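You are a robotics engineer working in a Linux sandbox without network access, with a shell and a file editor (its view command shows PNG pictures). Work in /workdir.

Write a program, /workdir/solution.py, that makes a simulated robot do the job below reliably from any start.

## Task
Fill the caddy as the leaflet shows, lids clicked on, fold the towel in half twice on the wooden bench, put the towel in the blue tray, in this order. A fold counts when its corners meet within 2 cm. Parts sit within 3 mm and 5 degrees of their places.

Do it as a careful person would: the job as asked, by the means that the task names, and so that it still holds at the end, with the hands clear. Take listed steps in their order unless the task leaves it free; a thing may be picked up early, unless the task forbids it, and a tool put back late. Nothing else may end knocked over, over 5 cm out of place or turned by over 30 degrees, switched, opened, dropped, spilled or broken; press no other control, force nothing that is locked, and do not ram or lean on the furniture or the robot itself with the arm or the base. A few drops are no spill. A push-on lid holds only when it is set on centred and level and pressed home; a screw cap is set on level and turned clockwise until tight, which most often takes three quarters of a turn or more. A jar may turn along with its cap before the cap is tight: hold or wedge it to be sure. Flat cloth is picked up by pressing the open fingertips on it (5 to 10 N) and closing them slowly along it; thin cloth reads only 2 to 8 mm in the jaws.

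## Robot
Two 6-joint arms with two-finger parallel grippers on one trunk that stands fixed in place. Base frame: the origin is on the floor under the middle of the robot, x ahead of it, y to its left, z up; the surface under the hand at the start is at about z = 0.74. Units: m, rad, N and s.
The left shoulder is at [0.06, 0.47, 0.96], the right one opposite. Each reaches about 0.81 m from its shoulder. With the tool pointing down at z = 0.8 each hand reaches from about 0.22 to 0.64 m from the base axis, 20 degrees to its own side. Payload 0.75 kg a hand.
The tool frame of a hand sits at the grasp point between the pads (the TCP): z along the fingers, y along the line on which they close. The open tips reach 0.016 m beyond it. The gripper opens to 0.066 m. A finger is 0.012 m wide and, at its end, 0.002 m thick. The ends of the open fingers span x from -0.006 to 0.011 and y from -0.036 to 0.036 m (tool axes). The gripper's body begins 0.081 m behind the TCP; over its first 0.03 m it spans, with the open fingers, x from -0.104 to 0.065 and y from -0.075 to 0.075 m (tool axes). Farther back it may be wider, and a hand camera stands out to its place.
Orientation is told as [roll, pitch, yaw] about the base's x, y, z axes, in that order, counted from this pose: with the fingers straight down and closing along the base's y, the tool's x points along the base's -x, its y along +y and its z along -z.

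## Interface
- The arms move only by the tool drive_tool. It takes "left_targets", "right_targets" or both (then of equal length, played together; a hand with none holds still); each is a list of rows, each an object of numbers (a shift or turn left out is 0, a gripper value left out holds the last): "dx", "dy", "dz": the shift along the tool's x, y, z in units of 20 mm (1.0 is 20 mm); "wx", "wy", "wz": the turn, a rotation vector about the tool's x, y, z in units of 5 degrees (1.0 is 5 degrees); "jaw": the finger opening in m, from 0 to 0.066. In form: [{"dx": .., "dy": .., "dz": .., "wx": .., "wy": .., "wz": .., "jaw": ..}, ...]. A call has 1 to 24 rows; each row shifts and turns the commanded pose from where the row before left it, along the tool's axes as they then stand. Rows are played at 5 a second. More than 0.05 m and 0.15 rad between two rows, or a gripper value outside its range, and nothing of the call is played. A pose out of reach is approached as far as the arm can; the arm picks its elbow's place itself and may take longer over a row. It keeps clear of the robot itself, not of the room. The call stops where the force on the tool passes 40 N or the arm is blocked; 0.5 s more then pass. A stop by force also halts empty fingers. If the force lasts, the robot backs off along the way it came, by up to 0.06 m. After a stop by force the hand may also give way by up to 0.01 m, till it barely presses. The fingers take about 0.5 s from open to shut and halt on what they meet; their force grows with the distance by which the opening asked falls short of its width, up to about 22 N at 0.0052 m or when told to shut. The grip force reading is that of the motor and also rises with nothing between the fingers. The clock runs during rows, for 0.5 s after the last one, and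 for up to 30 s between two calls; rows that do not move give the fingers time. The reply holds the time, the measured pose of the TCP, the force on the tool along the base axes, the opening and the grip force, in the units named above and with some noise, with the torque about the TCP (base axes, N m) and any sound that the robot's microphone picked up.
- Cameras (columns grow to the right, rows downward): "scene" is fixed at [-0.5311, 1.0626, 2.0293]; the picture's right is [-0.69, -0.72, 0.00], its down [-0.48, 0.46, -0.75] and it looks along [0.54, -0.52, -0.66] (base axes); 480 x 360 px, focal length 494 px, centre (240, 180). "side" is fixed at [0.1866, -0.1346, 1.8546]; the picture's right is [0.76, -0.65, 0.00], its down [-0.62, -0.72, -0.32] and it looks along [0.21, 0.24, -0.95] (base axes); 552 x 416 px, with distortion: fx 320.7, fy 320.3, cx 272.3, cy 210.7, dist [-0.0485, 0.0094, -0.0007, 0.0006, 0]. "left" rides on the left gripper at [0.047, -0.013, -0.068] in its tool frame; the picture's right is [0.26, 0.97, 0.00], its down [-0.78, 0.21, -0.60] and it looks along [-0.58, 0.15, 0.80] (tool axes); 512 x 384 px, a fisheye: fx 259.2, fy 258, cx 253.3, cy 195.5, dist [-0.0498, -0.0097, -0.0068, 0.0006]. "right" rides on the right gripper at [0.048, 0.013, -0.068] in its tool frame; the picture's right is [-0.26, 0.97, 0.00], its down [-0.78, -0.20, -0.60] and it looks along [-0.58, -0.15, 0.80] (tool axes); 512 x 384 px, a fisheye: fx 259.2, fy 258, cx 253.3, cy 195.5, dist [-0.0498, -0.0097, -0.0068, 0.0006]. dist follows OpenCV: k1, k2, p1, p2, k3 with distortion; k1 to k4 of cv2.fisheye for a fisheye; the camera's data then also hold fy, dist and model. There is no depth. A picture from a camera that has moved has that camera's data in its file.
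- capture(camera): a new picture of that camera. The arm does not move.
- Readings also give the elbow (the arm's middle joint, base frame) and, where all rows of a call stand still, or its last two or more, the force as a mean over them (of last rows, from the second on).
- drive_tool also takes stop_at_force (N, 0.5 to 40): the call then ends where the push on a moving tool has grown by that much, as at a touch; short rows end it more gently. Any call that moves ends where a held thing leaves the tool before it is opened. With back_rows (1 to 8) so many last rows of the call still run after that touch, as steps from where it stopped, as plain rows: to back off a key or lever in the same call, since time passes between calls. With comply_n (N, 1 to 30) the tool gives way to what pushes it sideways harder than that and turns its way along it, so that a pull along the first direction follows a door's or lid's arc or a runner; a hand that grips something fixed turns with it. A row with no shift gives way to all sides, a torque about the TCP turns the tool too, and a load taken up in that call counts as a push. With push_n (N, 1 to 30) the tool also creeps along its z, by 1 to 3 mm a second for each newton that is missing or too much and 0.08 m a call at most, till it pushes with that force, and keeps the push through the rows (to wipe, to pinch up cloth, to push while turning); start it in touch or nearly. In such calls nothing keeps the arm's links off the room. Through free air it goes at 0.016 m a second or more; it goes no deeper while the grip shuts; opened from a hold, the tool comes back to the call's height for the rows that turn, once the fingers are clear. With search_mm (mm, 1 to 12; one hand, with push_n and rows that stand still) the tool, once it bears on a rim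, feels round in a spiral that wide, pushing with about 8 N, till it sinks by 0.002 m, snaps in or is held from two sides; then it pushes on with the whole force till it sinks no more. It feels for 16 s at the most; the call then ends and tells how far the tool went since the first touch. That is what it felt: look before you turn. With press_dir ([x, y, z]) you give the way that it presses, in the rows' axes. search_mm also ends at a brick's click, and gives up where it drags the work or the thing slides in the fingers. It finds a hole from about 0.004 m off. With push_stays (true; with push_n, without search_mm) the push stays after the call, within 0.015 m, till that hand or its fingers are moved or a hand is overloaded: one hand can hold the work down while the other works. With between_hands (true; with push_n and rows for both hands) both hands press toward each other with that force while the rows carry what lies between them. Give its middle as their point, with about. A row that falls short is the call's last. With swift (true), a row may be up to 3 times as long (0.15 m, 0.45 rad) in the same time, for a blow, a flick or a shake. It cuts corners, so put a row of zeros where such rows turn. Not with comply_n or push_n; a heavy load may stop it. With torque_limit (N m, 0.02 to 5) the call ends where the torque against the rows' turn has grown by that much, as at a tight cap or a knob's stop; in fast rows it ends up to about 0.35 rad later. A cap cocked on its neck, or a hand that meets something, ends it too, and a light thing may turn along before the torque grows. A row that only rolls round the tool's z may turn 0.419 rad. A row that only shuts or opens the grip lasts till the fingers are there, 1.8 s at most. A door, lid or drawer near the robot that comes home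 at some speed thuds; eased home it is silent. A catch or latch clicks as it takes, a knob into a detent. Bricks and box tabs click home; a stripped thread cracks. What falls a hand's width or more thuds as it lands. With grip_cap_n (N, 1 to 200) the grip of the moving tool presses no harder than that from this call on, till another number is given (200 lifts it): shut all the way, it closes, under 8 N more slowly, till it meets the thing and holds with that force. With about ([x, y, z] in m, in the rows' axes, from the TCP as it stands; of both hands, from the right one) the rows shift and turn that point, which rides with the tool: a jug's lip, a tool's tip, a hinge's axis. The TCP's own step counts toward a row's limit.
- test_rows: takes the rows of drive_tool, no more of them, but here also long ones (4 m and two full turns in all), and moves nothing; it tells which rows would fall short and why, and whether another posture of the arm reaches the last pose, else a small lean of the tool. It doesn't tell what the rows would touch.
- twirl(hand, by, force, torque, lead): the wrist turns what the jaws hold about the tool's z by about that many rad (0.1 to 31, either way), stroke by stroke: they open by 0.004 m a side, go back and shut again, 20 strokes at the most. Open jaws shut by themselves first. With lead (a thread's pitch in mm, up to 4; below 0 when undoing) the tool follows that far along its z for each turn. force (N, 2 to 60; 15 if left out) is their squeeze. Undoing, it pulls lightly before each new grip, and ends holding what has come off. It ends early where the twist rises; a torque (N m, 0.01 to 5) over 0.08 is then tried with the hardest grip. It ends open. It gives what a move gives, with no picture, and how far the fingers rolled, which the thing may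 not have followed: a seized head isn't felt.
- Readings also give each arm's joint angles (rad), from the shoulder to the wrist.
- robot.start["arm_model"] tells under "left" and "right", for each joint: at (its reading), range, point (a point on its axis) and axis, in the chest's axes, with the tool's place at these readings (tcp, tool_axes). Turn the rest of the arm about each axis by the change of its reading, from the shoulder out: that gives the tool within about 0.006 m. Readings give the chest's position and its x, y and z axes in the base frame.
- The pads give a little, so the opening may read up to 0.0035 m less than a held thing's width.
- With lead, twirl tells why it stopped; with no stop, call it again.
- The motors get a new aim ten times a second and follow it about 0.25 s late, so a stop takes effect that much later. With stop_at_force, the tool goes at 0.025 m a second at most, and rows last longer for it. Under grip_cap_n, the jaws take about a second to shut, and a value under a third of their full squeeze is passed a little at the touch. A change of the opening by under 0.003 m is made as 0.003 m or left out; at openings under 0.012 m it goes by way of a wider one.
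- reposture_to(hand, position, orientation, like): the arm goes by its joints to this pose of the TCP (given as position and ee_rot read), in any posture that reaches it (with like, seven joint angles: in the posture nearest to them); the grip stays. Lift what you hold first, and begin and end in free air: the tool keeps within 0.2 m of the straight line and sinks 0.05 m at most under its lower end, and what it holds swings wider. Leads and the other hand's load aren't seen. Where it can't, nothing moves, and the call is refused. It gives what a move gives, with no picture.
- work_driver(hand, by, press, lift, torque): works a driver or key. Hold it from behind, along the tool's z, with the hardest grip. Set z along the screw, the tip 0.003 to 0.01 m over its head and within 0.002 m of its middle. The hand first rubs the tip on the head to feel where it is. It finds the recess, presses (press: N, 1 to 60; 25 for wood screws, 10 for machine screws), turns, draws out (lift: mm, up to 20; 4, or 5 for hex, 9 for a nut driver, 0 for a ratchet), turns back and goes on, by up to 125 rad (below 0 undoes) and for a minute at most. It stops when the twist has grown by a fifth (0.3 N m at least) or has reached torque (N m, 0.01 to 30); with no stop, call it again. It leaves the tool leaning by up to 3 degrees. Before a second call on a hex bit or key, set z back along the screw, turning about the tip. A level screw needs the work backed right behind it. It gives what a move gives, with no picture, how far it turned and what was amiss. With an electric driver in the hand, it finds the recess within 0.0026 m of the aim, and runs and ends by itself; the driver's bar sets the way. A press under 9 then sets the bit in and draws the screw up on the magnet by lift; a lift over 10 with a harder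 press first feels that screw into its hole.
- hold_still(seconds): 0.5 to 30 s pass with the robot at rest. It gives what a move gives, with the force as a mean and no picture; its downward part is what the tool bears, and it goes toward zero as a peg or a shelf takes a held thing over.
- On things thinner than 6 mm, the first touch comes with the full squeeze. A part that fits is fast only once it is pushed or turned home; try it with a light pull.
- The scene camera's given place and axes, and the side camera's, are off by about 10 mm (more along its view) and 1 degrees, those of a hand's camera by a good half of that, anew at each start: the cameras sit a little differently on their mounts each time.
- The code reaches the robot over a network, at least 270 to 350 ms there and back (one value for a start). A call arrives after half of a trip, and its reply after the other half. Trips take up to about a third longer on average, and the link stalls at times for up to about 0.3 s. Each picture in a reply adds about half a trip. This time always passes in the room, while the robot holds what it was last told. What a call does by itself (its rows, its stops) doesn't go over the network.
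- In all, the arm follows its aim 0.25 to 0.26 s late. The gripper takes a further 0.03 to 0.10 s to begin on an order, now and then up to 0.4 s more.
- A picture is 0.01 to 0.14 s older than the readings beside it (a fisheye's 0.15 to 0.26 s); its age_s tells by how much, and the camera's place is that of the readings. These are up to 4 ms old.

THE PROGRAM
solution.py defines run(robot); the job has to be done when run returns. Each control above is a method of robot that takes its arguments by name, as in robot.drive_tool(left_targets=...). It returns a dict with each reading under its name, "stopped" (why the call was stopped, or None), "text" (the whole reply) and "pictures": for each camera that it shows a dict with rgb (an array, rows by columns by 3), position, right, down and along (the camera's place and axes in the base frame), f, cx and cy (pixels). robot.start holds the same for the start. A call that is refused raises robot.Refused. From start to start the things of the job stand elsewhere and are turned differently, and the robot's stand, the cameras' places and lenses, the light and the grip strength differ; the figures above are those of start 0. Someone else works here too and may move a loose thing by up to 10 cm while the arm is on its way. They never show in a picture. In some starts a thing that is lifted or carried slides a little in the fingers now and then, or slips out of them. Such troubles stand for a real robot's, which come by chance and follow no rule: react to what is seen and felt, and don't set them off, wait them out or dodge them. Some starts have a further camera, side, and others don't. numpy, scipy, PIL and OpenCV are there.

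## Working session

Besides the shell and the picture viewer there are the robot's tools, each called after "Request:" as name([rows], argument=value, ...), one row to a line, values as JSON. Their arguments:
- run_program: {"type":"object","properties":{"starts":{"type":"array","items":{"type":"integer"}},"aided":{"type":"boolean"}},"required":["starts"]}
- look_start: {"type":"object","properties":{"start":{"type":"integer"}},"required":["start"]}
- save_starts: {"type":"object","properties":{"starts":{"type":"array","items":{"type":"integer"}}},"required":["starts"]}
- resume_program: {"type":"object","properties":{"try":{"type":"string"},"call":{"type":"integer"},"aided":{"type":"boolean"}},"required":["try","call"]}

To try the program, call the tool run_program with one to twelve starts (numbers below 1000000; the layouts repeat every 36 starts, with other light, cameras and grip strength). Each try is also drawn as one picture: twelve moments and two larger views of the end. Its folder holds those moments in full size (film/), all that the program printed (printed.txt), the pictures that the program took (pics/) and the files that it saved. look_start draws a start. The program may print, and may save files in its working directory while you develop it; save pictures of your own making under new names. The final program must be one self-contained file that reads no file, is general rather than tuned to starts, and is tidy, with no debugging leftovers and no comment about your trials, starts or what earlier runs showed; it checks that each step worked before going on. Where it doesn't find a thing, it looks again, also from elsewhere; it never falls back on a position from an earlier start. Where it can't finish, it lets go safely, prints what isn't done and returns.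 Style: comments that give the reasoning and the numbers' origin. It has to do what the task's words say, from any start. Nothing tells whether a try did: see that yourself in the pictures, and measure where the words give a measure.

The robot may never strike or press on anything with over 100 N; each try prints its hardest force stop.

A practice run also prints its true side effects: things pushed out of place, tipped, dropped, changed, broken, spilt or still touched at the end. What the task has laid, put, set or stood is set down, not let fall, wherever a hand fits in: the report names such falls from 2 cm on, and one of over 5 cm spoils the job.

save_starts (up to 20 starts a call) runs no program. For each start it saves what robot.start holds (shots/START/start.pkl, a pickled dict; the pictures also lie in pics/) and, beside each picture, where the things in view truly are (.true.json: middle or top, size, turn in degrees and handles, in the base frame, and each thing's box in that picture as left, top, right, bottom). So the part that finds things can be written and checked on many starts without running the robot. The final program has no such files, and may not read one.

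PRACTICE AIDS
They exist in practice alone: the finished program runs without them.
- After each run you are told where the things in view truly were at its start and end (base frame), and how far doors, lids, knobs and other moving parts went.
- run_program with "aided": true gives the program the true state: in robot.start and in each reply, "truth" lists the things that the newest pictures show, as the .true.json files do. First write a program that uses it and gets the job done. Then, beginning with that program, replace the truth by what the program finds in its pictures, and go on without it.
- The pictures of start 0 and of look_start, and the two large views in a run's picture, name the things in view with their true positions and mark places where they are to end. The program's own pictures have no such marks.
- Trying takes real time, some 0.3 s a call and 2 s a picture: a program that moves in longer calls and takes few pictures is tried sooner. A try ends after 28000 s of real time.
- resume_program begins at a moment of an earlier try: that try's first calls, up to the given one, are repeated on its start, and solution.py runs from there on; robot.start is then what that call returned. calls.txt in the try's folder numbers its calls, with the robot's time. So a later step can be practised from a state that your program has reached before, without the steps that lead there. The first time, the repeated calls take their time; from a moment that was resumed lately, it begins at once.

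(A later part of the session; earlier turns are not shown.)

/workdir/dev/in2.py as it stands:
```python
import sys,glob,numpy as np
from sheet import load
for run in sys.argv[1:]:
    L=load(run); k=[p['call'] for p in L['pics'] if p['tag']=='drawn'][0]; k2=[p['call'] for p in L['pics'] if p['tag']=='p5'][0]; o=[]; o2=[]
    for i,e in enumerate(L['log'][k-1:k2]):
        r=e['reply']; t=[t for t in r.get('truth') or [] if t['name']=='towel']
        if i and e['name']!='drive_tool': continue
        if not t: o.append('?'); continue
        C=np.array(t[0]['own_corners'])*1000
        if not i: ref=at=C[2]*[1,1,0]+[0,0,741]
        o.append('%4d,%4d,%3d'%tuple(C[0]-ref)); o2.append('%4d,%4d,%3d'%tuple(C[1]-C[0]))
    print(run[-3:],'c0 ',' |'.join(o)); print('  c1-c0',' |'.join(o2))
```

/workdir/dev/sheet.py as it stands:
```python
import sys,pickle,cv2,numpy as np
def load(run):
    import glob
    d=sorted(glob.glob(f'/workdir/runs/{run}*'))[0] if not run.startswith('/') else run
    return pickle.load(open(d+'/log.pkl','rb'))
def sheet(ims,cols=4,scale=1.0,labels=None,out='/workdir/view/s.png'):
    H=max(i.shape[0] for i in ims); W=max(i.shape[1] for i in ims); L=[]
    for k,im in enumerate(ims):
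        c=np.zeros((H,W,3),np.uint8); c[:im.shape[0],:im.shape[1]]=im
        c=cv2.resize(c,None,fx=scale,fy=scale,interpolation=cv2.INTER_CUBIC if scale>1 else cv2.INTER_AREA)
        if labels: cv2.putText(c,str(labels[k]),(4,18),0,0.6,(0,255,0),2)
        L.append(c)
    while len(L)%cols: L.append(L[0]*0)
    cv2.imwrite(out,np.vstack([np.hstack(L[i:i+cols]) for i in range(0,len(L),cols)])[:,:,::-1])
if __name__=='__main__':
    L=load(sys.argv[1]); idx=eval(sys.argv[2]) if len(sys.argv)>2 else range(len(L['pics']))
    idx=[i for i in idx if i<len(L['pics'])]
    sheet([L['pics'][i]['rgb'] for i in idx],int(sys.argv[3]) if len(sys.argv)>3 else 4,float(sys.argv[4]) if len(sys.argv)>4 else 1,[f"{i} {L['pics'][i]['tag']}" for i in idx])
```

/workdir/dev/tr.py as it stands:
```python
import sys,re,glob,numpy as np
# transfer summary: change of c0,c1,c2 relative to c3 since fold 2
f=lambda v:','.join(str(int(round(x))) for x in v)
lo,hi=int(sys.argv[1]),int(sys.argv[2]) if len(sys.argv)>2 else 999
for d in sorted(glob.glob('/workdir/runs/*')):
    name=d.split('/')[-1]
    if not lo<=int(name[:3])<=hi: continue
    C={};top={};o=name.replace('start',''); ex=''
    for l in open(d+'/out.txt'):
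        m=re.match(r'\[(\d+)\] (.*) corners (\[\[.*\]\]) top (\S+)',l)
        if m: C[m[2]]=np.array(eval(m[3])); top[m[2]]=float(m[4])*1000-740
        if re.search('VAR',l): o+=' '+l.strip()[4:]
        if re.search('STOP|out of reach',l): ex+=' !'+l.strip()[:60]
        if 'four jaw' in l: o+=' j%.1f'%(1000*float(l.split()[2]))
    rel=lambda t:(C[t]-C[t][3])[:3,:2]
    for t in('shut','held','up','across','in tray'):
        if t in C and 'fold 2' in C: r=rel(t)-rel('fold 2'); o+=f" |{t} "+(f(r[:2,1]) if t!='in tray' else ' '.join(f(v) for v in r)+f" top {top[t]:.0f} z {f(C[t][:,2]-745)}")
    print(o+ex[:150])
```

Request:
run_program(starts=[223,224,225,226,227,228,229,230,231,232,233,234], aided=true)

```text
start 223: the program ran to its end; ended at 242 s after 131 calls; force stops 0; side effects: none; picture: runs/075_start223/film.png
truly, at the start (base frame, m): topping caddy middle [0.368, 0.35, 0.755], turned -89.0 degrees; syrup bottle middle [0.695, 0.237, 0.799], turned 51.0 degrees; oil bottle middle [0.442, 0.468, 0.799], turned 106.0 degrees; sugar shaker middle [0.619, 0.446, 0.772], turned 172.0 degrees; cocoa shaker middle [0.533, 0.55, 0.772], turned -130.0 degrees; bottle lid middle [0.517, 0.3, 0.757], turned 62.0 degrees; bottle lid middle [0.556, 0.364, 0.757], turned 12.0 degrees; shaker lid middle [0.601, 0.284, 0.747], turned -30.0 degrees; shaker lid middle [0.609, 0.561, 0.747], turned 74.0 degrees; towel middle [0.532, -0.008, 0.741], its own corners [[0.365, -0.24, 0.741], [0.682, -0.246, 0.741], [0.692, 0.216, 0.741], [0.375, 0.221, 0.743]], 100% lying open; wooden bench top [0.61, 0.0, 0.74], turned -90.0 degrees; blue tray top [0.465, -0.365, 0.745], turned -90.0 degrees
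truly, at the end (base frame, m): topping caddy middle [0.368, 0.35, 0.755], turned -89.0 degrees; syrup bottle middle [0.695, 0.237, 0.799], turned 51.0 degrees; oil bottle middle [0.442, 0.468, 0.799], turned 106.0 degrees; sugar shaker middle [0.619, 0.446, 0.772], turned 172.0 degrees; cocoa shaker middle [0.533, 0.55, 0.772], turned -130.0 degrees; bottle lid middle [0.517, 0.3, 0.757], turned 62.0 degrees; bottle lid middle [0.556, 0.364, 0.757], turned 12.0 degrees; shaker lid middle [0.601, 0.284, 0.747], turned -30.0 degrees; shaker lid middle [0.609, 0.561, 0.747], turned 74.0 degrees; towel middle [0.422, -0.368, 0.752], its own corners [[0.487, -0.266, 0.767], [0.481, -0.264, 0.769], [0.48, -0.263, 0.768], [0.473, -0.262, 0.765]], 25% lying open; wooden bench top [0.61, 0.0, 0.74], turned -90.0 degrees; blue tray top [0.465, -0.365, 0.745], turned -90.0 degrees; blue tray middle [0.465, -0.365, 0.755], turned -90.0 degrees

start 224: the program ran to its end; ended at 153 s after 80 calls; force stops 0; side effects: none; picture: runs/075_start224/film.png
truly, at the start (base frame, m): topping caddy middle [0.323, 0.341, 0.755], turned -92.0 degrees; syrup bottle middle [0.457, 0.288, 0.799], turned -13.0 degrees; oil bottle middle [0.354, 0.463, 0.799], turned 172.0 degrees; sugar shaker middle [0.677, 0.442, 0.772], turned -91.0 degrees; cocoa shaker middle [0.67, 0.264, 0.772], turned -142.0 degrees; bottle lid middle [0.579, 0.365, 0.757], turned 149.0 degrees; bottle lid middle [0.54, 0.428, 0.757], turned -177.0 degrees; shaker lid middle [0.598, 0.258, 0.747], turned -77.0 degrees; shaker lid middle [0.526, 0.294, 0.747], turned -20.0 degrees; towel middle [0.442, -0.055, 0.741], its own corners [[0.281, -0.292, 0.741], [0.599, -0.289, 0.741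], [0.596, 0.173, 0.741], [0.279, 0.17, 0.743]], 100% lying open; wooden bench top [0.56, -0.05, 0.74], turned -90.0 degrees; blue tray top [0.415, -0.415, 0.745], turned -90.0 degrees
truly, at the end (base frame, m): topping caddy middle [0.323, 0.341, 0.755], turned -92.0 degrees; syrup bottle middle [0.457, 0.288, 0.799], turned -13.0 degrees; oil bottle middle [0.354, 0.463, 0.799], turned 172.0 degrees; sugar shaker middle [0.677, 0.442, 0.772], turned -91.0 degrees; cocoa shaker middle [0.67, 0.264, 0.772], turned -142.0 degrees; bottle lid middle [0.579, 0.365, 0.757], turned 149.0 degrees; bottle lid middle [0.54, 0.428, 0.757], turned -177.0 degrees; shaker lid middle [0.598, 0.258, 0.747], turned -77.0 degrees; shaker lid middle [0.526, 0.294, 0.747], turned -20.0 degrees; towel middle [0.371, -0.423, 0.752], its own corners [[0.421, -0.316, 0.768], [0.419, -0.315, 0.766], [0.426, -0.313, 0.769], [0.425, -0.312, 0.765]], 25% lying open; wooden bench top [0.56, -0.05, 0.74], turned -90.0 degrees; blue tray top [0.415, -0.415, 0.745], turned -90.0 degrees; blue tray middle [0.415, -0.415, 0.755], turned -90.0 degrees

start 225: the program ran to its end; ended at 212 s after 114 calls; force stops 0; side effects: none; picture: runs/075_start225/film.png
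truly, at the start (base frame, m): topping caddy middle [0.35, 0.377, 0.755], turned -94.0 degrees; syrup bottle middle [0.649, 0.343, 0.799], turned -70.0 degrees; oil bottle middle [0.756, 0.324, 0.799], turned 28.0 degrees; sugar shaker middle [0.663, 0.493, 0.772], turned 134.0 degrees; cocoa shaker middle [0.56, 0.347, 0.772], turned -120.0 degrees; bottle lid middle [0.509, 0.447, 0.757], turned -65.0 degrees; bottle lid middle [0.38, 0.505, 0.757], turned 33.0 degrees; shaker lid middle [0.573, 0.502, 0.747], turned 99.0 degrees; shaker lid middle [0.669, 0.417, 0.747], turned 65.0 degrees; towel middle [0.412, 0.053, 0.741], its own corners [[0.262, -0.191, 0.741], [0.579, -0.173, 0.741], [0.556, 0.288, 0.741], [0.239, 0.27, 0.743]], 100% lying open; wooden bench top [0.56, 0.05, 0.74], turned -90.0 degrees; blue tray top [0.415, -0.315, 0.745], turned -90.0 degrees; blue tray middle [0.415, -0.315, 0.755], turned -90.0 degrees; topping set leaflet middle [0.74, 0.025, 0.873], turned -96.0 degrees
truly, at the end (base frame, m): topping caddy middle [0.35, 0.377, 0.755], turned -94.0 degrees; syrup bottle middle [0.649, 0.343, 0.799], turned -70.0 degrees; oil bottle middle [0.756, 0.324, 0.799], turned 28.0 degrees; sugar shaker middle [0.663, 0.493, 0.772], turned 134.0 degrees; cocoa shaker middle [0.56, 0.347, 0.772], turned -120.0 degrees; bottle lid middle [0.509, 0.447, 0.757], turned -65.0 degrees; bottle lid middle [0.38, 0.505, 0.757], turned 33.0 degrees; shaker lid middle [0.573, 0.502, 0.747], turned 99.0 degrees; shaker lid middle [0.669, 0.417, 0.747], turned 65.0 degrees; towel middle [0.377, -0.328, 0.753], its own corners [[0.437, -0.216, 0.757], [0.434, -0.245, 0.76], [0.424, -0.212, 0.763], [0.422, -0.212, 0.758]], 24% lying open; wooden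 bench top [0.56, 0.05, 0.74], turned -90.0 degrees; blue tray top [0.415, -0.315, 0.745], turned -90.0 degrees; blue tray middle [0.415, -0.315, 0.755], turned -90.0 degrees

start 226: the program ran to its end; ended at 149 s after 80 calls; force stops 0; side effects: none; picture: runs/075_start226/film.png
truly, at the start (base frame, m): topping caddy middle [0.344, 0.381, 0.755], turned -89.0 degrees; syrup bottle middle [0.623, 0.553, 0.799], turned -117.0 degrees; oil bottle middle [0.527, 0.478, 0.799], turned -162.0 degrees; sugar shaker middle [0.756, 0.357, 0.772], turned -90.0 degrees; cocoa shaker middle [0.289, 0.494, 0.772], turned 179.0 degrees; bottle lid middle [0.462, 0.433, 0.757], turned 74.0 degrees; bottle lid middle [0.424, 0.561, 0.757], turned -68.0 degrees; shaker lid middle [0.623, 0.373, 0.747], turned -172.0 degrees; shaker lid middle [0.522, 0.362, 0.747], turned -49.0 degrees; towel middle [0.437, 0.049, 0.741], its own corners [[0.265, -0.18, 0.741], [0.582, -0.192, 0.741], [0.602, 0.269, 0.741], [0.286, 0.282, 0.743]], 100% lying open; wooden bench top [0.56, 0.05, 0.74], turned -90.0 degrees; blue tray top [0.415, -0.315, 0.745], turned -90.0 degrees; blue tray middle [0.415, -0.315, 0.755], turned -90.0 degrees; topping set leaflet middle [0.752, 0.073, 0.873], turned -93.0 degrees
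truly, at the end (base frame, m): topping caddy middle [0.344, 0.381, 0.755], turned -89.0 degrees; syrup bottle middle [0.623, 0.553, 0.799], turned -117.0 degrees; oil bottle middle [0.527, 0.478, 0.799], turned -162.0 degrees; sugar shaker middle [0.756, 0.357, 0.772], turned -90.0 degrees; cocoa shaker middle [0.289, 0.494, 0.772], turned 179.0 degrees; bottle lid middle [0.462, 0.433, 0.757], turned 74.0 degrees; bottle lid middle [0.424, 0.561, 0.757], turned -68.0 degrees; shaker lid middle [0.623, 0.373, 0.747], turned -172.0 degrees; shaker lid middle [0.522, 0.362, 0.747], turned -49.0 degrees; towel middle [0.389, -0.329, 0.752], its own corners [[0.459, -0.218, 0.752], [0.456, -0.218, 0.75], [0.461, -0.221, 0.747], [0.461, -0.228, 0.746]], 24% lying open; wooden bench top [0.56, 0.05, 0.74], turned -90.0 degrees; blue tray top [0.415, -0.315, 0.745], turned -90.0 degrees; blue tray middle [0.415, -0.315, 0.755], turned -90.0 degrees

start 227: the program ran to its end; ended at 190 s after 97 calls; force stops 0; side effects: none; picture: runs/075_start227/film.png
truly, at the start (base frame, m): topping caddy middle [0.333, 0.395, 0.755], turned -107.0 degrees; syrup bottle middle [0.571, 0.603, 0.799], turned 38.0 degrees; oil bottle middle [0.457, 0.571, 0.799], turned 133.0 degrees; sugar shaker middle [0.753, 0.38, 0.772], turned -169.0 degrees; cocoa shaker middle [0.62, 0.339, 0.772], turned 77.0 degrees; bottle lid middle [0.458, 0.346, 0.757], turned 145.0 degrees; bottle lid middle [0.357, 0.581, 0.757], turned 43.0 degrees; shaker lid middle [0.52, 0.402, 0.747], turned -9.0 degrees; shaker lid middle [0.547, 0.507, 0.747], turned -1.0 degrees; towel middle [0.422, 0.062, 0.741], its own corners [[0.271, -0.181, 0.741], [0.587, -0.165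, 0.741], [0.567, 0.296, 0.741], [0.251, 0.281, 0.743]], 100% lying open; wooden bench top [0.56, 0.05, 0.74], turned -90.0 degrees; blue tray top [0.415, -0.315, 0.745], turned -90.0 degrees; blue tray middle [0.415, -0.315, 0.755], turned -90.0 degrees
truly, at the end (base frame, m): topping caddy middle [0.333, 0.395, 0.755], turned -107.0 degrees; syrup bottle middle [0.571, 0.603, 0.799], turned 38.0 degrees; oil bottle middle [0.457, 0.571, 0.799], turned 133.0 degrees; sugar shaker middle [0.753, 0.38, 0.772], turned -169.0 degrees; cocoa shaker middle [0.62, 0.339, 0.772], turned 77.0 degrees; bottle lid middle [0.458, 0.346, 0.757], turned 145.0 degrees; bottle lid middle [0.357, 0.581, 0.757], turned 43.0 degrees; shaker lid middle [0.52, 0.402, 0.747], turned -9.0 degrees; shaker lid middle [0.547, 0.507, 0.747], turned -1.0 degrees; towel middle [0.379, -0.327, 0.752], its own corners [[0.444, -0.217, 0.756], [0.436, -0.212, 0.758], [0.441, -0.212, 0.752], [0.445, -0.221, 0.746]], 24% lying open; wooden bench top [0.56, 0.05, 0.74], turned -90.0 degrees; blue tray top [0.415, -0.315, 0.745], turned -90.0 degrees; blue tray middle [0.415, -0.315, 0.755], turned -90.0 degrees

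start 228: the program ran to its end; ended at 151 s after 80 calls; force stops 0; side effects: none; picture: runs/075_start228/film.png
truly, at the start (base frame, m): topping caddy middle [0.33, 0.365, 0.755], turned -96.0 degrees; syrup bottle middle [0.433, 0.57, 0.799], turned 118.0 degrees; oil bottle middle [0.586, 0.399, 0.799], turned -176.0 degrees; sugar shaker middle [0.578, 0.47, 0.772], turned 111.0 degrees; cocoa shaker middle [0.659, 0.399, 0.772], turned 175.0 degrees; bottle lid middle [0.553, 0.531, 0.757], turned 92.0 degrees; bottle lid middle [0.645, 0.511, 0.757], turned 141.0 degrees; shaker lid middle [0.475, 0.349, 0.747], turned 81.0 degrees; shaker lid middle [0.453, 0.484, 0.747], turned 155.0 degrees; towel middle [0.46, 0.046, 0.741], its own corners [[0.288, -0.183, 0.741], [0.605, -0.195, 0.741], [0.625, 0.266, 0.741], [0.309, 0.279, 0.743]], 100% lying open; wooden bench top [0.56, 0.05, 0.74], turned -90.0 degrees; blue tray top [0.415, -0.315, 0.745], turned -90.0 degrees; blue tray middle [0.415, -0.315, 0.755], turned -90.0 degrees
truly, at the end (base frame, m): topping caddy middle [0.33, 0.365, 0.755], turned -96.0 degrees; syrup bottle middle [0.433, 0.57, 0.799], turned 118.0 degrees; oil bottle middle [0.586, 0.399, 0.799], turned -176.0 degrees; sugar shaker middle [0.578, 0.47, 0.772], turned 111.0 degrees; cocoa shaker middle [0.659, 0.399, 0.772], turned 175.0 degrees; bottle lid middle [0.553, 0.531, 0.757], turned 92.0 degrees; bottle lid middle [0.645, 0.511, 0.757], turned 141.0 degrees; shaker lid middle [0.475, 0.349, 0.747], turned 81.0 degrees; shaker lid middle [0.453, 0.484, 0.747], turned 155.0 degrees; towel middle [0.367, -0.319, 0.754], its own corners [[0.42, -0.216, 0.765], [0.411, -0.213, 0.776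], [0.416, -0.213, 0.774], [0.417, -0.212, 0.767]], 24% lying open; wooden bench top [0.56, 0.05, 0.74], turned -90.0 degrees; blue tray top [0.415, -0.315, 0.745], turned -90.0 degrees; blue tray middle [0.415, -0.315, 0.755], turned -90.0 degrees

start 229: the program ran to its end; ended at 218 s after 114 calls; force stops 0; side effects: none; picture: runs/075_start229/film.png
truly, at the start (base frame, m): topping caddy middle [0.33, 0.331, 0.755], turned -93.0 degrees; syrup bottle middle [0.556, 0.423, 0.799], turned 130.0 degrees; oil bottle middle [0.536, 0.333, 0.799], turned -5.0 degrees; sugar shaker middle [0.644, 0.312, 0.772], turned 138.0 degrees; cocoa shaker middle [0.443, 0.445, 0.772], turned 108.0 degrees; bottle lid middle [0.592, 0.504, 0.757], turned 90.0 degrees; bottle lid middle [0.525, 0.276, 0.757], turned -73.0 degrees; shaker lid middle [0.416, 0.518, 0.747], turned 128.0 degrees; shaker lid middle [0.75, 0.415, 0.747], turned -46.0 degrees; towel middle [0.452, 0.004, 0.741], its own corners [[0.286, -0.229, 0.741], [0.604, -0.233, 0.741], [0.611, 0.229, 0.741], [0.294, 0.232, 0.743]], 100% lying open; wooden bench top [0.56, 0.0, 0.74], turned -90.0 degrees; blue tray top [0.415, -0.365, 0.745], turned -90.0 degrees; blue tray middle [0.415, -0.365, 0.755], turned -90.0 degrees; topping set leaflet middle [0.775, 0.047, 0.873], turned -90.0 degrees
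truly, at the end (base frame, m): topping caddy middle [0.33, 0.331, 0.755], turned -93.0 degrees; syrup bottle middle [0.556, 0.423, 0.799], turned 130.0 degrees; oil bottle middle [0.536, 0.333, 0.799], turned -5.0 degrees; sugar shaker middle [0.644, 0.312, 0.772], turned 138.0 degrees; cocoa shaker middle [0.443, 0.445, 0.772], turned 108.0 degrees; bottle lid middle [0.592, 0.504, 0.757], turned 90.0 degrees; bottle lid middle [0.525, 0.276, 0.757], turned -73.0 degrees; shaker lid middle [0.416, 0.518, 0.747], turned 128.0 degrees; shaker lid middle [0.75, 0.415, 0.747], turned -46.0 degrees; towel middle [0.4, -0.382, 0.753], its own corners [[0.489, -0.291, 0.747], [0.488, -0.294, 0.746], [0.464, -0.262, 0.747], [0.463, -0.266, 0.746]], 26% lying open; wooden bench top [0.56, 0.0, 0.74], turned -90.0 degrees; blue tray top [0.415, -0.365, 0.745], turned -90.0 degrees; blue tray middle [0.415, -0.365, 0.755], turned -90.0 degrees

start 230: the program ran to its end; ended at 149 s after 80 calls; force stops 0; side effects: none; picture: runs/075_start230/film.png
truly, at the start (base frame, m): topping caddy middle [0.382, 0.345, 0.755], turned -90.0 degrees; syrup bottle middle [0.469, 0.53, 0.799], turned 178.0 degrees; oil bottle middle [0.76, 0.368, 0.799], turned -123.0 degrees; sugar shaker middle [0.554, 0.474, 0.772], turned 30.0 degrees; cocoa shaker middle [0.592, 0.276, 0.772], turned 137.0 degrees; bottle lid middle [0.621, 0.542, 0.757], turned 48.0 degrees; bottle lid middle [0.678, 0.386, 0.757], turned -85.0 degrees; shaker lid middle [0.578, 0.36, 0.747], turned -102.0 degrees; shaker lid middle [0.503, 0.364, 0.747], turned 42.0 degrees; towel middle [0.519, -0.004, 0.741], its own corners [[0.362, -0.243, 0.741], [0.679, -0.235, 0.741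], [0.67, 0.226, 0.741], [0.353, 0.218, 0.743]], 100% lying open; wooden bench top [0.61, 0.0, 0.74], turned -90.0 degrees; blue tray top [0.465, -0.365, 0.745], turned -90.0 degrees
truly, at the end (base frame, m): topping caddy middle [0.382, 0.345, 0.755], turned -90.0 degrees; syrup bottle middle [0.469, 0.53, 0.799], turned 178.0 degrees; oil bottle middle [0.76, 0.368, 0.799], turned -123.0 degrees; sugar shaker middle [0.554, 0.474, 0.772], turned 30.0 degrees; cocoa shaker middle [0.592, 0.276, 0.772], turned 137.0 degrees; bottle lid middle [0.621, 0.542, 0.757], turned 48.0 degrees; bottle lid middle [0.678, 0.386, 0.757], turned -85.0 degrees; shaker lid middle [0.578, 0.36, 0.747], turned -102.0 degrees; shaker lid middle [0.503, 0.364, 0.747], turned 42.0 degrees; towel middle [0.43, -0.379, 0.753], its own corners [[0.498, -0.273, 0.752], [0.501, -0.276, 0.75], [0.495, -0.266, 0.748], [0.496, -0.27, 0.746]], 23% lying open; wooden bench top [0.61, 0.0, 0.74], turned -90.0 degrees; blue tray top [0.465, -0.365, 0.745], turned -90.0 degrees; blue tray middle [0.465, -0.365, 0.755], turned -90.0 degrees

start 231: the program ran to its end; ended at 150 s after 80 calls; force stops 0; side effects: none; picture: runs/075_start231/film.png
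truly, at the start (base frame, m): topping caddy middle [0.325, 0.448, 0.755], turned -98.0 degrees; syrup bottle middle [0.672, 0.39, 0.799], turned -124.0 degrees; oil bottle middle [0.606, 0.315, 0.799], turned 103.0 degrees; sugar shaker middle [0.412, 0.591, 0.772], turned -36.0 degrees; cocoa shaker middle [0.658, 0.51, 0.772], turned -104.0 degrees; bottle lid middle [0.438, 0.326, 0.757], turned 146.0 degrees; bottle lid middle [0.448, 0.445, 0.757], turned -27.0 degrees; shaker lid middle [0.521, 0.328, 0.747], turned 93.0 degrees; shaker lid middle [0.573, 0.466, 0.747], turned 134.0 degrees; towel middle [0.452, 0.054, 0.741], its own corners [[0.286, -0.179, 0.741], [0.604, -0.183, 0.741], [0.611, 0.279, 0.741], [0.294, 0.282, 0.743]], 100% lying open; wooden bench top [0.56, 0.05, 0.74], turned -90.0 degrees; blue tray top [0.415, -0.315, 0.745], turned -90.0 degrees; blue tray middle [0.415, -0.315, 0.755], turned -90.0 degrees
truly, at the end (base frame, m): topping caddy middle [0.325, 0.448, 0.755], turned -98.0 degrees; syrup bottle middle [0.672, 0.39, 0.799], turned -124.0 degrees; oil bottle middle [0.606, 0.315, 0.799], turned 103.0 degrees; sugar shaker middle [0.412, 0.591, 0.772], turned -36.0 degrees; cocoa shaker middle [0.658, 0.51, 0.772], turned -104.0 degrees; bottle lid middle [0.438, 0.326, 0.757], turned 146.0 degrees; bottle lid middle [0.448, 0.445, 0.757], turned -27.0 degrees; shaker lid middle [0.521, 0.328, 0.747], turned 93.0 degrees; shaker lid middle [0.573, 0.466, 0.747], turned 134.0 degrees; towel middle [0.376, -0.331, 0.753], its own corners [[0.44, -0.225, 0.751], [0.445, -0.228, 0.75], [0.436, -0.213, 0.747], [0.438, -0.223, 0.746]], 24% lying open; wooden bench top [0.56, 0.05, 0.74], turned -90.0 degrees; blue tray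 top [0.415, -0.315, 0.745], turned -90.0 degrees; blue tray middle [0.415, -0.315, 0.755], turned -90.0 degrees

start 232: the program ran to its end; ended at 155 s after 81 calls; force stops 0; side effects: none; picture: runs/075_start232/film.png
truly, at the start (base frame, m): topping caddy middle [0.395, 0.37, 0.755], turned -77.0 degrees; syrup bottle middle [0.594, 0.539, 0.799], turned 3.0 degrees; oil bottle middle [0.716, 0.37, 0.799], turned 130.0 degrees; sugar shaker middle [0.702, 0.517, 0.772], turned -125.0 degrees; cocoa shaker middle [0.545, 0.349, 0.772], turned 1.0 degrees; bottle lid middle [0.618, 0.34, 0.757], turned -84.0 degrees; bottle lid middle [0.347, 0.502, 0.757], turned 111.0 degrees; shaker lid middle [0.699, 0.281, 0.747], turned -5.0 degrees; shaker lid middle [0.636, 0.431, 0.747], turned 26.0 degrees; towel middle [0.483, 0.011, 0.741], its own corners [[0.318, -0.223, 0.741], [0.636, -0.225, 0.741], [0.641, 0.236, 0.741], [0.324, 0.239, 0.743]], 100% lying open; wooden bench top [0.61, 0.0, 0.74], turned -90.0 degrees; blue tray top [0.465, -0.365, 0.745], turned -90.0 degrees
truly, at the end (base frame, m): topping caddy middle [0.395, 0.37, 0.755], turned -77.0 degrees; syrup bottle middle [0.594, 0.539, 0.799], turned 3.0 degrees; oil bottle middle [0.716, 0.37, 0.799], turned 130.0 degrees; sugar shaker middle [0.702, 0.517, 0.772], turned -125.0 degrees; cocoa shaker middle [0.545, 0.349, 0.772], turned 1.0 degrees; bottle lid middle [0.618, 0.34, 0.757], turned -84.0 degrees; bottle lid middle [0.347, 0.502, 0.757], turned 111.0 degrees; shaker lid middle [0.699, 0.281, 0.747], turned -5.0 degrees; shaker lid middle [0.636, 0.431, 0.747], turned 26.0 degrees; towel middle [0.442, -0.379, 0.753], its own corners [[0.508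, -0.265, 0.754], [0.505, -0.264, 0.753], [0.507, -0.268, 0.747], [0.509, -0.278, 0.746]], 24% lying open; wooden bench top [0.61, 0.0, 0.74], turned -90.0 degrees; blue tray top [0.465, -0.365, 0.745], turned -90.0 degrees; blue tray middle [0.465, -0.365, 0.755], turned -90.0 degrees

start 233: the program ran to its end; ended at 153 s after 80 calls; force stops 0; side effects: none; picture: runs/075_start233/film.png
truly, at the start (base frame, m): topping caddy middle [0.373, 0.384, 0.755], turned -82.0 degrees; syrup bottle middle [0.605, 0.284, 0.799], turned -15.0 degrees; oil bottle middle [0.589, 0.557, 0.799], turned -166.0 degrees; sugar shaker middle [0.513, 0.429, 0.772], turned -67.0 degrees; cocoa shaker middle [0.497, 0.338, 0.772], turned -167.0 degrees; bottle lid middle [0.439, 0.496, 0.757], turned -174.0 degrees; bottle lid middle [0.701, 0.42, 0.757], turned 179.0 degrees; shaker lid middle [0.627, 0.463, 0.747], turned -107.0 degrees; shaker lid middle [0.684, 0.34, 0.747], turned 74.0 degrees; towel middle [0.518, -0.002, 0.741], its own corners [[0.361, -0.241, 0.741], [0.678, -0.233, 0.741], [0.669, 0.228, 0.741], [0.352, 0.221, 0.743]], 100% lying open; wooden bench top [0.61, 0.0, 0.74], turned -90.0 degrees; blue tray top [0.465, -0.365, 0.745], turned -90.0 degrees
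truly, at the end (base frame, m): topping caddy middle [0.373, 0.384, 0.755], turned -82.0 degrees; syrup bottle middle [0.605, 0.284, 0.799], turned -15.0 degrees; oil bottle middle [0.589, 0.557, 0.799], turned -166.0 degrees; sugar shaker middle [0.513, 0.429, 0.772], turned -67.0 degrees; cocoa shaker middle [0.497, 0.338, 0.772], turned -167.0 degrees; bottle lid middle [0.439, 0.496, 0.757], turned -174.0 degrees; bottle lid middle [0.701, 0.42, 0.757], turned 179.0 degrees; shaker lid middle [0.627, 0.463, 0.747], turned -107.0 degrees; shaker lid middle [0.684, 0.34, 0.747], turned 74.0 degrees; towel middle [0.435, -0.376, 0.752], its own corners [[0.498, -0.262, 0.761], [0.508, -0.275, 0.751], [0.501, -0.268, 0.747], [0.504, -0.273, 0.746]], 24% lying open; wooden bench top [0.61, 0.0, 0.74], turned -90.0 degrees; blue tray top [0.465, -0.365, 0.745], turned -90.0 degrees; blue tray middle [0.465, -0.365, 0.755], turned -90.0 degrees

start 234: the program ran to its end; ended at 154 s after 80 calls; force stops 0; side effects: none; picture: runs/075_start234/film.png
truly, at the start (base frame, m): topping caddy middle [0.434, 0.334, 0.755], turned -86.0 degrees; syrup bottle middle [0.591, 0.48, 0.799], turned 63.0 degrees; oil bottle middle [0.637, 0.365, 0.799], turned -122.0 degrees; sugar shaker middle [0.791, 0.43, 0.772], turned -93.0 degrees; cocoa shaker middle [0.504, 0.49, 0.772], turned 132.0 degrees; bottle lid middle [0.651, 0.255, 0.757], turned 74.0 degrees; bottle lid middle [0.749, 0.311, 0.757], turned -79.0 degrees; shaker lid middle [0.563, 0.359, 0.747], turned -31.0 degrees; shaker lid middle [0.359, 0.503, 0.747], turned -33.0 degrees; towel middle [0.47, 0.021, 0.741], its own corners [[0.309, -0.215, 0.741], [0.626, -0.213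, 0.741], [0.625, 0.249, 0.741], [0.308, 0.246, 0.743]], 100% lying open; wooden bench top [0.61, 0.0, 0.74], turned -90.0 degrees; blue tray top [0.465, -0.365, 0.745], turned -90.0 degrees; blue tray middle [0.465, -0.365, 0.755], turned -90.0 degrees
truly, at the end (base frame, m): topping caddy middle [0.434, 0.334, 0.755], turned -86.0 degrees; syrup bottle middle [0.591, 0.48, 0.799], turned 63.0 degrees; oil bottle middle [0.637, 0.365, 0.799], turned -122.0 degrees; sugar shaker middle [0.791, 0.43, 0.772], turned -93.0 degrees; cocoa shaker middle [0.504, 0.49, 0.772], turned 132.0 degrees; bottle lid middle [0.651, 0.255, 0.757], turned 74.0 degrees; bottle lid middle [0.749, 0.311, 0.757], turned -79.0 degrees; shaker lid middle [0.563, 0.359, 0.747], turned -31.0 degrees; shaker lid middle [0.359, 0.503, 0.747], turned -33.0 degrees; towel middle [0.432, -0.382, 0.754], its own corners [[0.504, -0.309, 0.758], [0.506, -0.295, 0.75], [0.492, -0.277, 0.747], [0.494, -0.283, 0.746]], 23% lying open; wooden bench top [0.61, 0.0, 0.74], turned -90.0 degrees; blue tray top [0.465, -0.365, 0.745], turned -90.0 degrees; blue tray middle [0.465, -0.365, 0.755], turned -90.0 degrees
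```

```bash
cd /workdir; python dev/pk.py 075 | cut -c1-260; python dev/tr.py 75; cd dev; python in2.py ../runs/075_* | cut -c1-200
```

```text
223 1 f1 10,5 8,4 st 495,50 0,0 -2,1 -2,1 -3,2 len  |p4 55,-61 |p5 24,-22 |fold 2 8,2 8,-4 6,5 S=9 top 27 |in tray 14,-4 8,-2 7,-1 S=15 top 42 j2.2
224 0 f1 9,5 1,6 st 462,-8 0,0 0,0 0,0 0,0 len  |p4 54,-55 |p5 28,-21 |fold 2 2,5 -1,8 0,7 S=9 top 36 |in tray -4,-4 -6,-3 1,-1 S=8 top 58 j2.9
225 1 f1 12,6 3,5 st 470,92 0,0 0,0 0,0 0,0 len  |p4 46,-100 |p5 26,-67 |fold 2 12,-4 -4,-46 2,5 S=53 top 30 |in tray 15,-4 12,-33 2,0 S=35 top 60 j3.9
226 0 f1 11,5 2,7 st 464,85 0,0 -1,0 0,0 0,0 len  |p4 50,-72 |p5 28,-24 |fold 2 1,10 -2,6 3,6 S=12 top 34 |in tray -2,10 -5,10 0,7 S=12 top 52 j3.0
227 1 f1 20,10 -1,11 st 466,79 -1,0 -2,0 -2,0 -1,0 len  |p4 50,-33 |p5 26,-7 |fold 2 -4,19 -5,16 -1,11 S=21 top 34 |in tray -1,4 -9,9 -4,9 S=17 top 52 j3.5
228 0 f1 14,6 2,6 st 461,89 0,0 0,1 0,0 0,0 len  |p4 52,-54 |p5 25,-22 |fold 2 2,2 0,7 2,7 S=8 top 43 |in tray 3,-4 -6,-1 -1,-1 S=15 top 57 j1.6
229 1 f1 11,6 3,6 st 468,44 0,0 0,0 0,0 0,0 len  |p4 66,-80 |p5 44,-49 |fold 2 18,-14 22,-28 2,5 S=39 top 29 |in tray 26,-25 25,-28 1,4 S=40 top 52 j4.2
230 0 f1 14,6 -1,6 st 514,43 0,0 0,0 0,0 0,0 len  |p4 52,-73 |p5 34,-46 |fold 2 2,5 6,-2 -1,7 S=12 top 39 |in tray 2,-3 5,-6 -1,4 S=12 top 54 j3.0
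231 1 f1 10,7 2,9 st 474,88 -1,0 -2,0 -2,0 -2,0 len  |p4 51,-74 |p5 30,-39 |fold 2 2,11 6,-7 2,10 S=19 top 29 |in tray 2,-2 7,-5 -2,10 S=18 top 59 j3.1
232 0 f1 22,10 -1,10 st 511,38 -1,0 -1,0 -1,0 -1,0 len  |p4 46,-48 |p5 23,-19 |fold 2 -4,14 -3,15 0,11 S=17 top 35 |in tray -1,13 -4,14 -2,10 S=16 top 51 ![22] STOPPED stopped in row 10 (right hand): the held thing  j3.1
233 1 f1 11,7 -2,7 st 504,37 0,0 0,0 0,0 0,0 len  |p4 53,-74 |p5 32,-32 |fold 2 -2,11 2,-6 -2,7 S=17 top 34 |in tray -6,11 4,-2 -3,5 S=20 top 47 j3.4
234 0 f1 13,6 0,6 st 514,43 0,0 -1,0 0,0 0,0 len  |p4 37,-118 |p5 22,-56 |fold 2 1,-18 10,-13 1,7 S=26 top 41 |in tray 10,-26 12,-12 -2,6 S=36 top 61 j3.4
075_223 1 j2.2 |across -6,2 |in tray 6,-6 0,2 1,-6 top 42 z 22,24,23,20
075_224 0 j2.9 |across -9,-11 |in tray -6,-9 -5,-11 1,-8 top 58 z 23,21,24,20
075_225 1 j3.9 |across 1,14 |in tray 3,0 16,13 0,-5 top 60 z 12,15,18,13
075_226 0 j3.0 |across 0,4 |in tray -3,0 -3,4 -3,1 top 52 z 7,5,2,1
075_227 1 j3.5 |across -16,-8 |in tray 3,-15 -4,-7 -3,-2 top 52 z 11,13,7,1
075_228 0 j1.6 |across -6,-8 |in tray 1,-6 -6,-8 -3,-8 top 57 z 20,31,29,22
075_229 1 j4.2 |across -11,0 |in tray 8,-11 3,0 -1,-1 top 52 z 2,1,2,1
075_230 0 j3.0 |across -8,-4 |in tray 0,-8 -1,-4 0,-3 top 54 z 7,5,3,1
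075_231 1 j3.1 |across -13,2 |in tray 0,-13 1,2 -4,0 top 59 z 6,5,2,1
075_232 0 j3.1 |across -1,-1 |in tray 3,-1 -1,-1 -2,-1 top 51 z 9,8,2,1 ![22] STOPPED stopped in row 10 (right hand): the held thing 
075_233 1 j3.4 |across 0,4 |in tray -4,0 2,4 -1,-2 top 47 z 16,6,2,1
075_234 0 j3.4 |across -8,2 |in tray 9,-8 2,1 -3,-1 top 61 z 13,5,2,1
223 c0   -72,-379,  5 | -67,-376,  5 | -39,-370,  5 |  13,-324,  9 |  62,-258,  0 |  72,-168,  1 |  62,-114,  0 |  52, -81,  0 |  51, -59,  0 |  20, -20,  1
  c1-c0   27,  15,  0 |  24,  13,  0 |  12,  17,  0 |  -5,   3, -3 |  -1,  11,  0 |  -5,  -2, -1 |   0,  -8,  0 |   1,  -8,  0 |  -1,  -8,  0 |   0,  -7, -1
224 c0   -91,-371,  5 | -88,-381,  6 |  19,-343,  5 |  38,-323,  9 |  62,-245,  0 |  70,-168,  0 |  62,-121,  1 |  55, -80,  2 |  55, -61,  2 |  29, -26,  1
  c1-c0    6,   5,  0 |   4,   6, -1 |   6,  13,  0 |   7,   0,  0 |   3,  36,  0 |  -2,   7,  0 |  -3,   7, -1 |  -4,   6, -1 |  -3,   5, -1 |  -3,   3,  0
225 c0   -67,-392,  5 | -66,-389,  5 | -47,-382,  8 |   3,-333,  5 |  40,-306, 33 |  61,-208,  0 |  63,-158,  2 |  56,-117,  4 |  57, -95,  4 |  39, -56,  3
  c1-c0   10,  -4,  0 |   9,  -4,  0 |  19,  10, -3 |   3,   6,  0 |   3,   5,  0 |  -7,   9,  1 |  -6,   1, -2 |  -6,   0, -3 |  -4,  -5, -3 |  -2,  -6, -3
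226 c0   -96,-374,  5 | -93,-379,  5 | -19,-366,  5 |  14,-322,  5 |  38,-264,  0 |  64,-186,  0 |  63,-144,  0 |  54, -85,  2 |  53, -76,  2 |  28, -25,  3
  c1-c0    6,   8,  0 |   5,   9,  0 |  15,  15,  0 |   4,   1,  1 |   1,  18,  0 |  -7,   7,  0 |  -8,   7,  0 |  -7,   3, -2 |  -7,   2, -2 |  -4,  -3, -2
227 c0   -84,-430, 10 | -52,-443, 12 |  15,-392, 25 |  53,-321, 17 |  84,-270, 21 |  90,-153, 10 |  77, -98,  9 |  60, -59,  5 |  52, -43,  6 |  24,  -4,  6
  c1-c0    8,   6, -5 |   4,   3, -3 |   4,   3,  0 |   2,   0, -1 |   1,   4, -1 |   1,   0, -2 |   1,   2,  0 |   1,   3,  0 |  -1,   4,  0 |  -1,   3, -2
228 c0  -112,-365,  5 |-105,-373,  5 | -23,-379, 18 |  38,-320,  8 |  64,-235,  0 |  70,-169,  0 |  66,-124,  0 |  60, -86,  0 |  52, -60,  1 |  25, -27,  1
  c1-c0    8,   6,  0 |   5,   5,  0 |  51,  59,-13 |   6,   2,  2 |  -6,  25,  0 |  -5,  16,  0 |  -6,  12,  0 |  -5,  10,  0 |  -2,   5, -1 |  -2,   5, -1
229 c0  -101,-369,  5 | -88,-391,  5 | -20,-379,  5 |  23,-330,  7 |  54,-264,  1 |  74,-193,  0 |  69,-146,  0 |  63,-111,  1 |  62, -84,  0 |  39, -44,  0
  c1-c0    9,   8,  0 |   3,  12,  0 |   4,   2,  0 |  -1,   0, -2 |  -3,  -3, -1 |  -9,  -4,  0 |  -9,  -5,  0 |  -8,  -6, -1 |  -4, -13,  2 |   0, -13,  1
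230 c0   -74,-391,  5 | -74,-390,  5 | -42,-371,  5 |   5,-324,  7 |  52,-267,  0 |  67,-211,  1 |  65,-153,  1 |  56, -94,  2 |  53, -73,  1 |  33, -46,  1
  c1-c0   18,  11,  0 |  26,  14,  0 |   2,   1,  0 |  -2,  -1, -2 |   2,   3,  0 |  -4,   0, -1 |  -4,  -1, -1 |  -1,  -3, -2 |  -1,  -5, -1 |   2,  -5, -1
231 c0  -111,-345,  5 |-112,-352,  5 |-101,-363, 15 |  32,-319, 12 |  45,-263,  0 |  61,-182,  0 |  59,-125,  0 |  51, -93,  0 |  50, -70,  0 |  27, -35,  0
  c1-c0   29,  -9,  0 |  29,  -5,  0 |  48,  -7, -6 |  -4,   2,  2 |  -6,   7,  0 |  -8,  -1,  0 |  -8,  -4,  0 |  -3, -11,  1 |  -2, -16,  2 |   1, -16,  2
232 c0   -86,-408,  5 |-100,-402,  9 |  14,-373, 31 |  36,-318, 24 |  59,-242,  9 |  64,-178,  8 |  57,-113,  4 |  45, -75,  4 |  44, -54,  5 |  21, -25,  6
  c1-c0   15,   8,  0 |  13,   3, -4 |   2,  -1, -2 |   3,  -1, -1 |   3,   2, -3 |   2,   1, -2 |   3,   1, -2 |   2,   1, -1 |   1,   1, -1 |   2,   1, -2
233 c0   -88,-367,  5 | -82,-383,  6 |  -8,-366,  5 |  31,-318,  7 |  61,-245,  1 |  72,-186,  0 |  65,-135,  0 |  56, -92,  0 |  56, -71,  0 |  32, -27,  0
  c1-c0    7,   8,  0 |   3,  10, -1 |   7,   4,  0 |   0,   0, -2 |  -1,  -2, -1 |  -8,  -7,  0 |  -7, -12,  0 |  -6, -12,  0 |  -5, -13,  0 |   0, -17,  0
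234 c0   -73,-357,  5 | -58,-349,  5 | -44,-354,  6 |  -3,-324, 10 |  42,-305, 33 |  39,-216,  0 |  37,-174,  0 |  33,-146,  2 |  32,-125,  4 |  17, -63,  8
  c1-c0   15,   8,  0 |  11,  10,  0 |  11,  28, -1 |  -6,  16, -5 |   2,  -4, -4 |   7,  16,  0 |   9,  18,  0 |  10,  13, -2 |  10,   7, -4 |   8,   8, -6
```

```bash
cd /workdir; for s in 223 225 229 234 227; do echo == $s; grep -E "pinched|drawn|p4|p5|p7|fold 2|^seen" runs/075_start$s/out.txt | sed -E 's/ open .*//' | cut -c1-170; done; cat dev/sheet.py | head -40
```

```text
== 223
pinched [0.0022, 0.002]
[35] drawn corners [[427, -327, 746], [454, -312, 746], [499, 52, 743], [491, 48, 741]] top 0.866
seen static [ 1. -1.] bearing 0.5
[44] p4 corners [[550, -7, 741], [549, -15, 741], [498, 52, 743], [491, 48, 741]] top 0.795
seen (array([-2., -0.]), array([-0., -4.])) [0. 1.]
[47] p5 corners [[519, 32, 742], [519, 25, 741], [498, 52, 743], [491, 49, 741]] top 0.782
seen (array([-0., -2.]), array([-6.,  1.])) [5. 4.]
[52] p7 corners [[498, 51, 744], [499, 44, 744], [497, 53, 743], [490, 49, 741]] top 0.769
seen outer [-1.  1.] True
[61] fold 2 corners [[497, 51, 745], [497, 45, 744], [495, 54, 743], [489, 49, 741]] top 0.767
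pinched [0.0]
pinched [0.0]
pinched [0.0]
pinched [0.0022]
== 225
pinched [0.0022, 0.002]
[35] drawn corners [[404, -298, 746], [414, -302, 746], [471, 94, 742], [469, 89, 741]] top 0.869
seen static [2. 1.] bearing -2.6
[44] p4 corners [[528, -1, 745], [524, -6, 742], [471, 94, 742], [469, 89, 741]] top 0.799
seen False [0. 0.]
[47] p5 corners [[510, 38, 744], [508, 31, 741], [471, 94, 742], [468, 89, 741]] top 0.781
seen False [0. 0.]
[61] p4 corners [[529, 0, 742], [523, 6, 742], [471, 94, 742], [469, 89, 741]] top 0.796
seen False [0. 0.]
[64] p5 corners [[508, 45, 741], [501, 48, 742], [471, 94, 742], [468, 89, 741]] top 0.783
seen False [0. 0.]
[78] p4 corners [[528, 10, 741], [503, -26, 753], [471, 94, 742], [469, 89, 741]] top 0.799
seen False [0. 0.]
[81] p5 corners [[506, 45, 741], [486, 4, 754], [471, 94, 742], [468, 89, 741]] top 0.78
seen (array([ 3., 22.]), array([  0., -20.])) [-0. 18.]
[86] p7 corners [[481, 84, 744], [465, 43, 757], [471, 94, 743], [469, 89, 741]] top 0.77
seen outer [ 9. -2.] True
[95] fold 2 corners [[481, 85, 743], [465, 43, 757], [471, 94, 743], [469, 89, 741]] top 0.77
pinched [0.0039]
== 229
pinched [0.0019, 0.0019]
[35] drawn corners [[368, -323, 746], [377, -315, 746], [469, 46, 742], [466, 41, 741]] top 0.869
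seen static [6. 1.] bearing 0.0
[44] p4 corners [[531, -38, 741], [527, -51, 743], [469, 46, 742], [466, 41, 741]] top 0.802
seen False [0. 0.]
[47] p5 corners [[508, 2, 741], [508, -11, 742], [468, 46, 742], [466, 41, 741]] top 0.783
seen False [0. 0.]
[61] p4 corners [[532, -29, 741], [531, -45, 742], [468, 46, 742], [466, 41, 741]] top 0.797
seen False [0. 0.]
[64] p5 corners [[509, 6, 741], [511, -9, 741], [468, 46, 742], [466, 41, 741]] top 0.785
seen False [0. 0.]
[78] p4 corners [[535, -27, 741], [531, -46, 743], [468, 46, 742], [466, 41, 741]] top 0.8
seen False [0. 0.]
[81] p5 corners [[510, 3, 741], [511, -14, 742], [468, 46, 742], [466, 41, 741]] top 0.783
seen False [0. 0.]
[86] p7 corners [[484, 27, 741], [488, 13, 745], [468, 46, 742], [466, 41, 741]] top 0.77
seen outer [-1.  0.] False
[95] fold 2 corners [[484, 27, 741], [488, 13, 745], [468, 46, 742], [466, 41, 741]] top 0.769
pinched [0.0042]
== 234
pinched [0.0023, 0.0023]
[35] drawn corners [[441, -311, 746], [456, -303, 746], [514, 46, 742], [514, 40, 741]] top 0.865
seen static [2. 3.] bearing 0.0
[44] p4 corners [[546, -79, 745], [556, -72, 741], [514, 46, 742], [514, 40, 741]] top 0.801
seen (array([ 2., 12.]), array([-14., -53.])) [ 0. 19.]
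[47] p5 corners [[531, -17, 749], [539, -9, 743], [514, 46, 742], [513, 40, 741]] top 0.786
seen (array([4., 7.]), array([ -5., -29.])) [ 5. 44.]
[52] p7 corners [[514, 22, 750], [523, 28, 744], [514, 47, 742], [513, 40, 741]] top 0.781
seen outer [-1.  1.] True
[61] fold 2 corners [[514, 22, 750], [523, 27, 743], [514, 47, 742], [513, 40, 741]] top 0.781
pinched [0.0034]
== 227
pinched [0.0025, 0.002]
[35] drawn corners [[381, -346, 751], [389, -340, 746], [465, 84, 742], [466, 74, 741]] top 0.871
seen static [-6.  4.] bearing -2.6
[44] p4 corners [[517, 41, 747], [516, 45, 747], [465, 84, 742], [465, 74, 741]] top 0.801
seen (array([-15., -42.]), array([ -5., -24.])) [0. 8.]
[47] p5 corners [[489, 80, 747], [488, 83, 745], [464, 85, 742], [465, 74, 741]] top 0.785
seen (array([-4., -4.]), array([-2., 20.])) [2. 0.]
[61] p4 corners [[516, 51, 746], [513, 41, 742], [464, 84, 742], [465, 74, 741]] top 0.798
seen (array([-7., -1.]), array([-1., 21.])) [ 0. -7.]
[64] p5 corners [[491, 74, 756], [489, 71, 746], [464, 85, 742], [465, 74, 741]] top 0.786
seen (array([-3., -7.]), array([-0.,  7.])) [  0. -14.]
[69] p7 corners [[460, 92, 754], [459, 90, 750], [463, 85, 742], [465, 74, 741]] top 0.774
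seen outer [-2.  3.] True
[78] fold 2 corners [[461, 93, 750], [460, 90, 747], [464, 85, 742], [465, 74, 741]] top 0.774
pinched [0.0035]
import sys,pickle,cv2,numpy as np
def load(run):
    import glob
    d=sorted(glob.glob(f'/workdir/runs/{run}*'))[0] if not run.startswith('/') else run
    return pickle.load(open(d+'/log.pkl','rb'))
def sheet(ims,cols=4,scale=1.0,labels=None,out='/workdir/view/s.png'):
    H=max(i.shape[0] for i in ims); W=max(i.shape[1] for i in ims); L=[]
    for k,im in enumerate(ims):
        c=np.zeros((H,W,3),np.uint8); c[:im.shape[0],:im.shape[1]]=im
        c=cv2.resize(c,None,fx=scale,fy=scale,interpolation=cv2.INTER_CUBIC if scale>1 else cv2.INTER_AREA)
        if labels: cv2.putText(c,str(labels[k]),(4,18),0,0.6,(0,255,0),2)
        L.append(c)
    while len(L)%cols: L.append(L[0]*0)
    cv2.imwrite(out,np.vstack([np.hstack(L[i:i+cols]) for i in range(0,len(L),cols)])[:,:,::-1])
if __name__=='__main__':
    L=load(sys.argv[1]); idx=eval(sys.argv[2]) if len(sys.argv)>2 else range(len(L['pics']))
    idx=[i for i in idx if i<len(L['pics'])]
    sheet([L['pics'][i]['rgb'] for i in idx],int(sys.argv[3]) if len(sys.argv)>3 else 4,float(sys.argv[4]) if len(sys.argv)>4 else 1,[f"{i} {L['pics'][i]['tag']}" for i in idx])
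```

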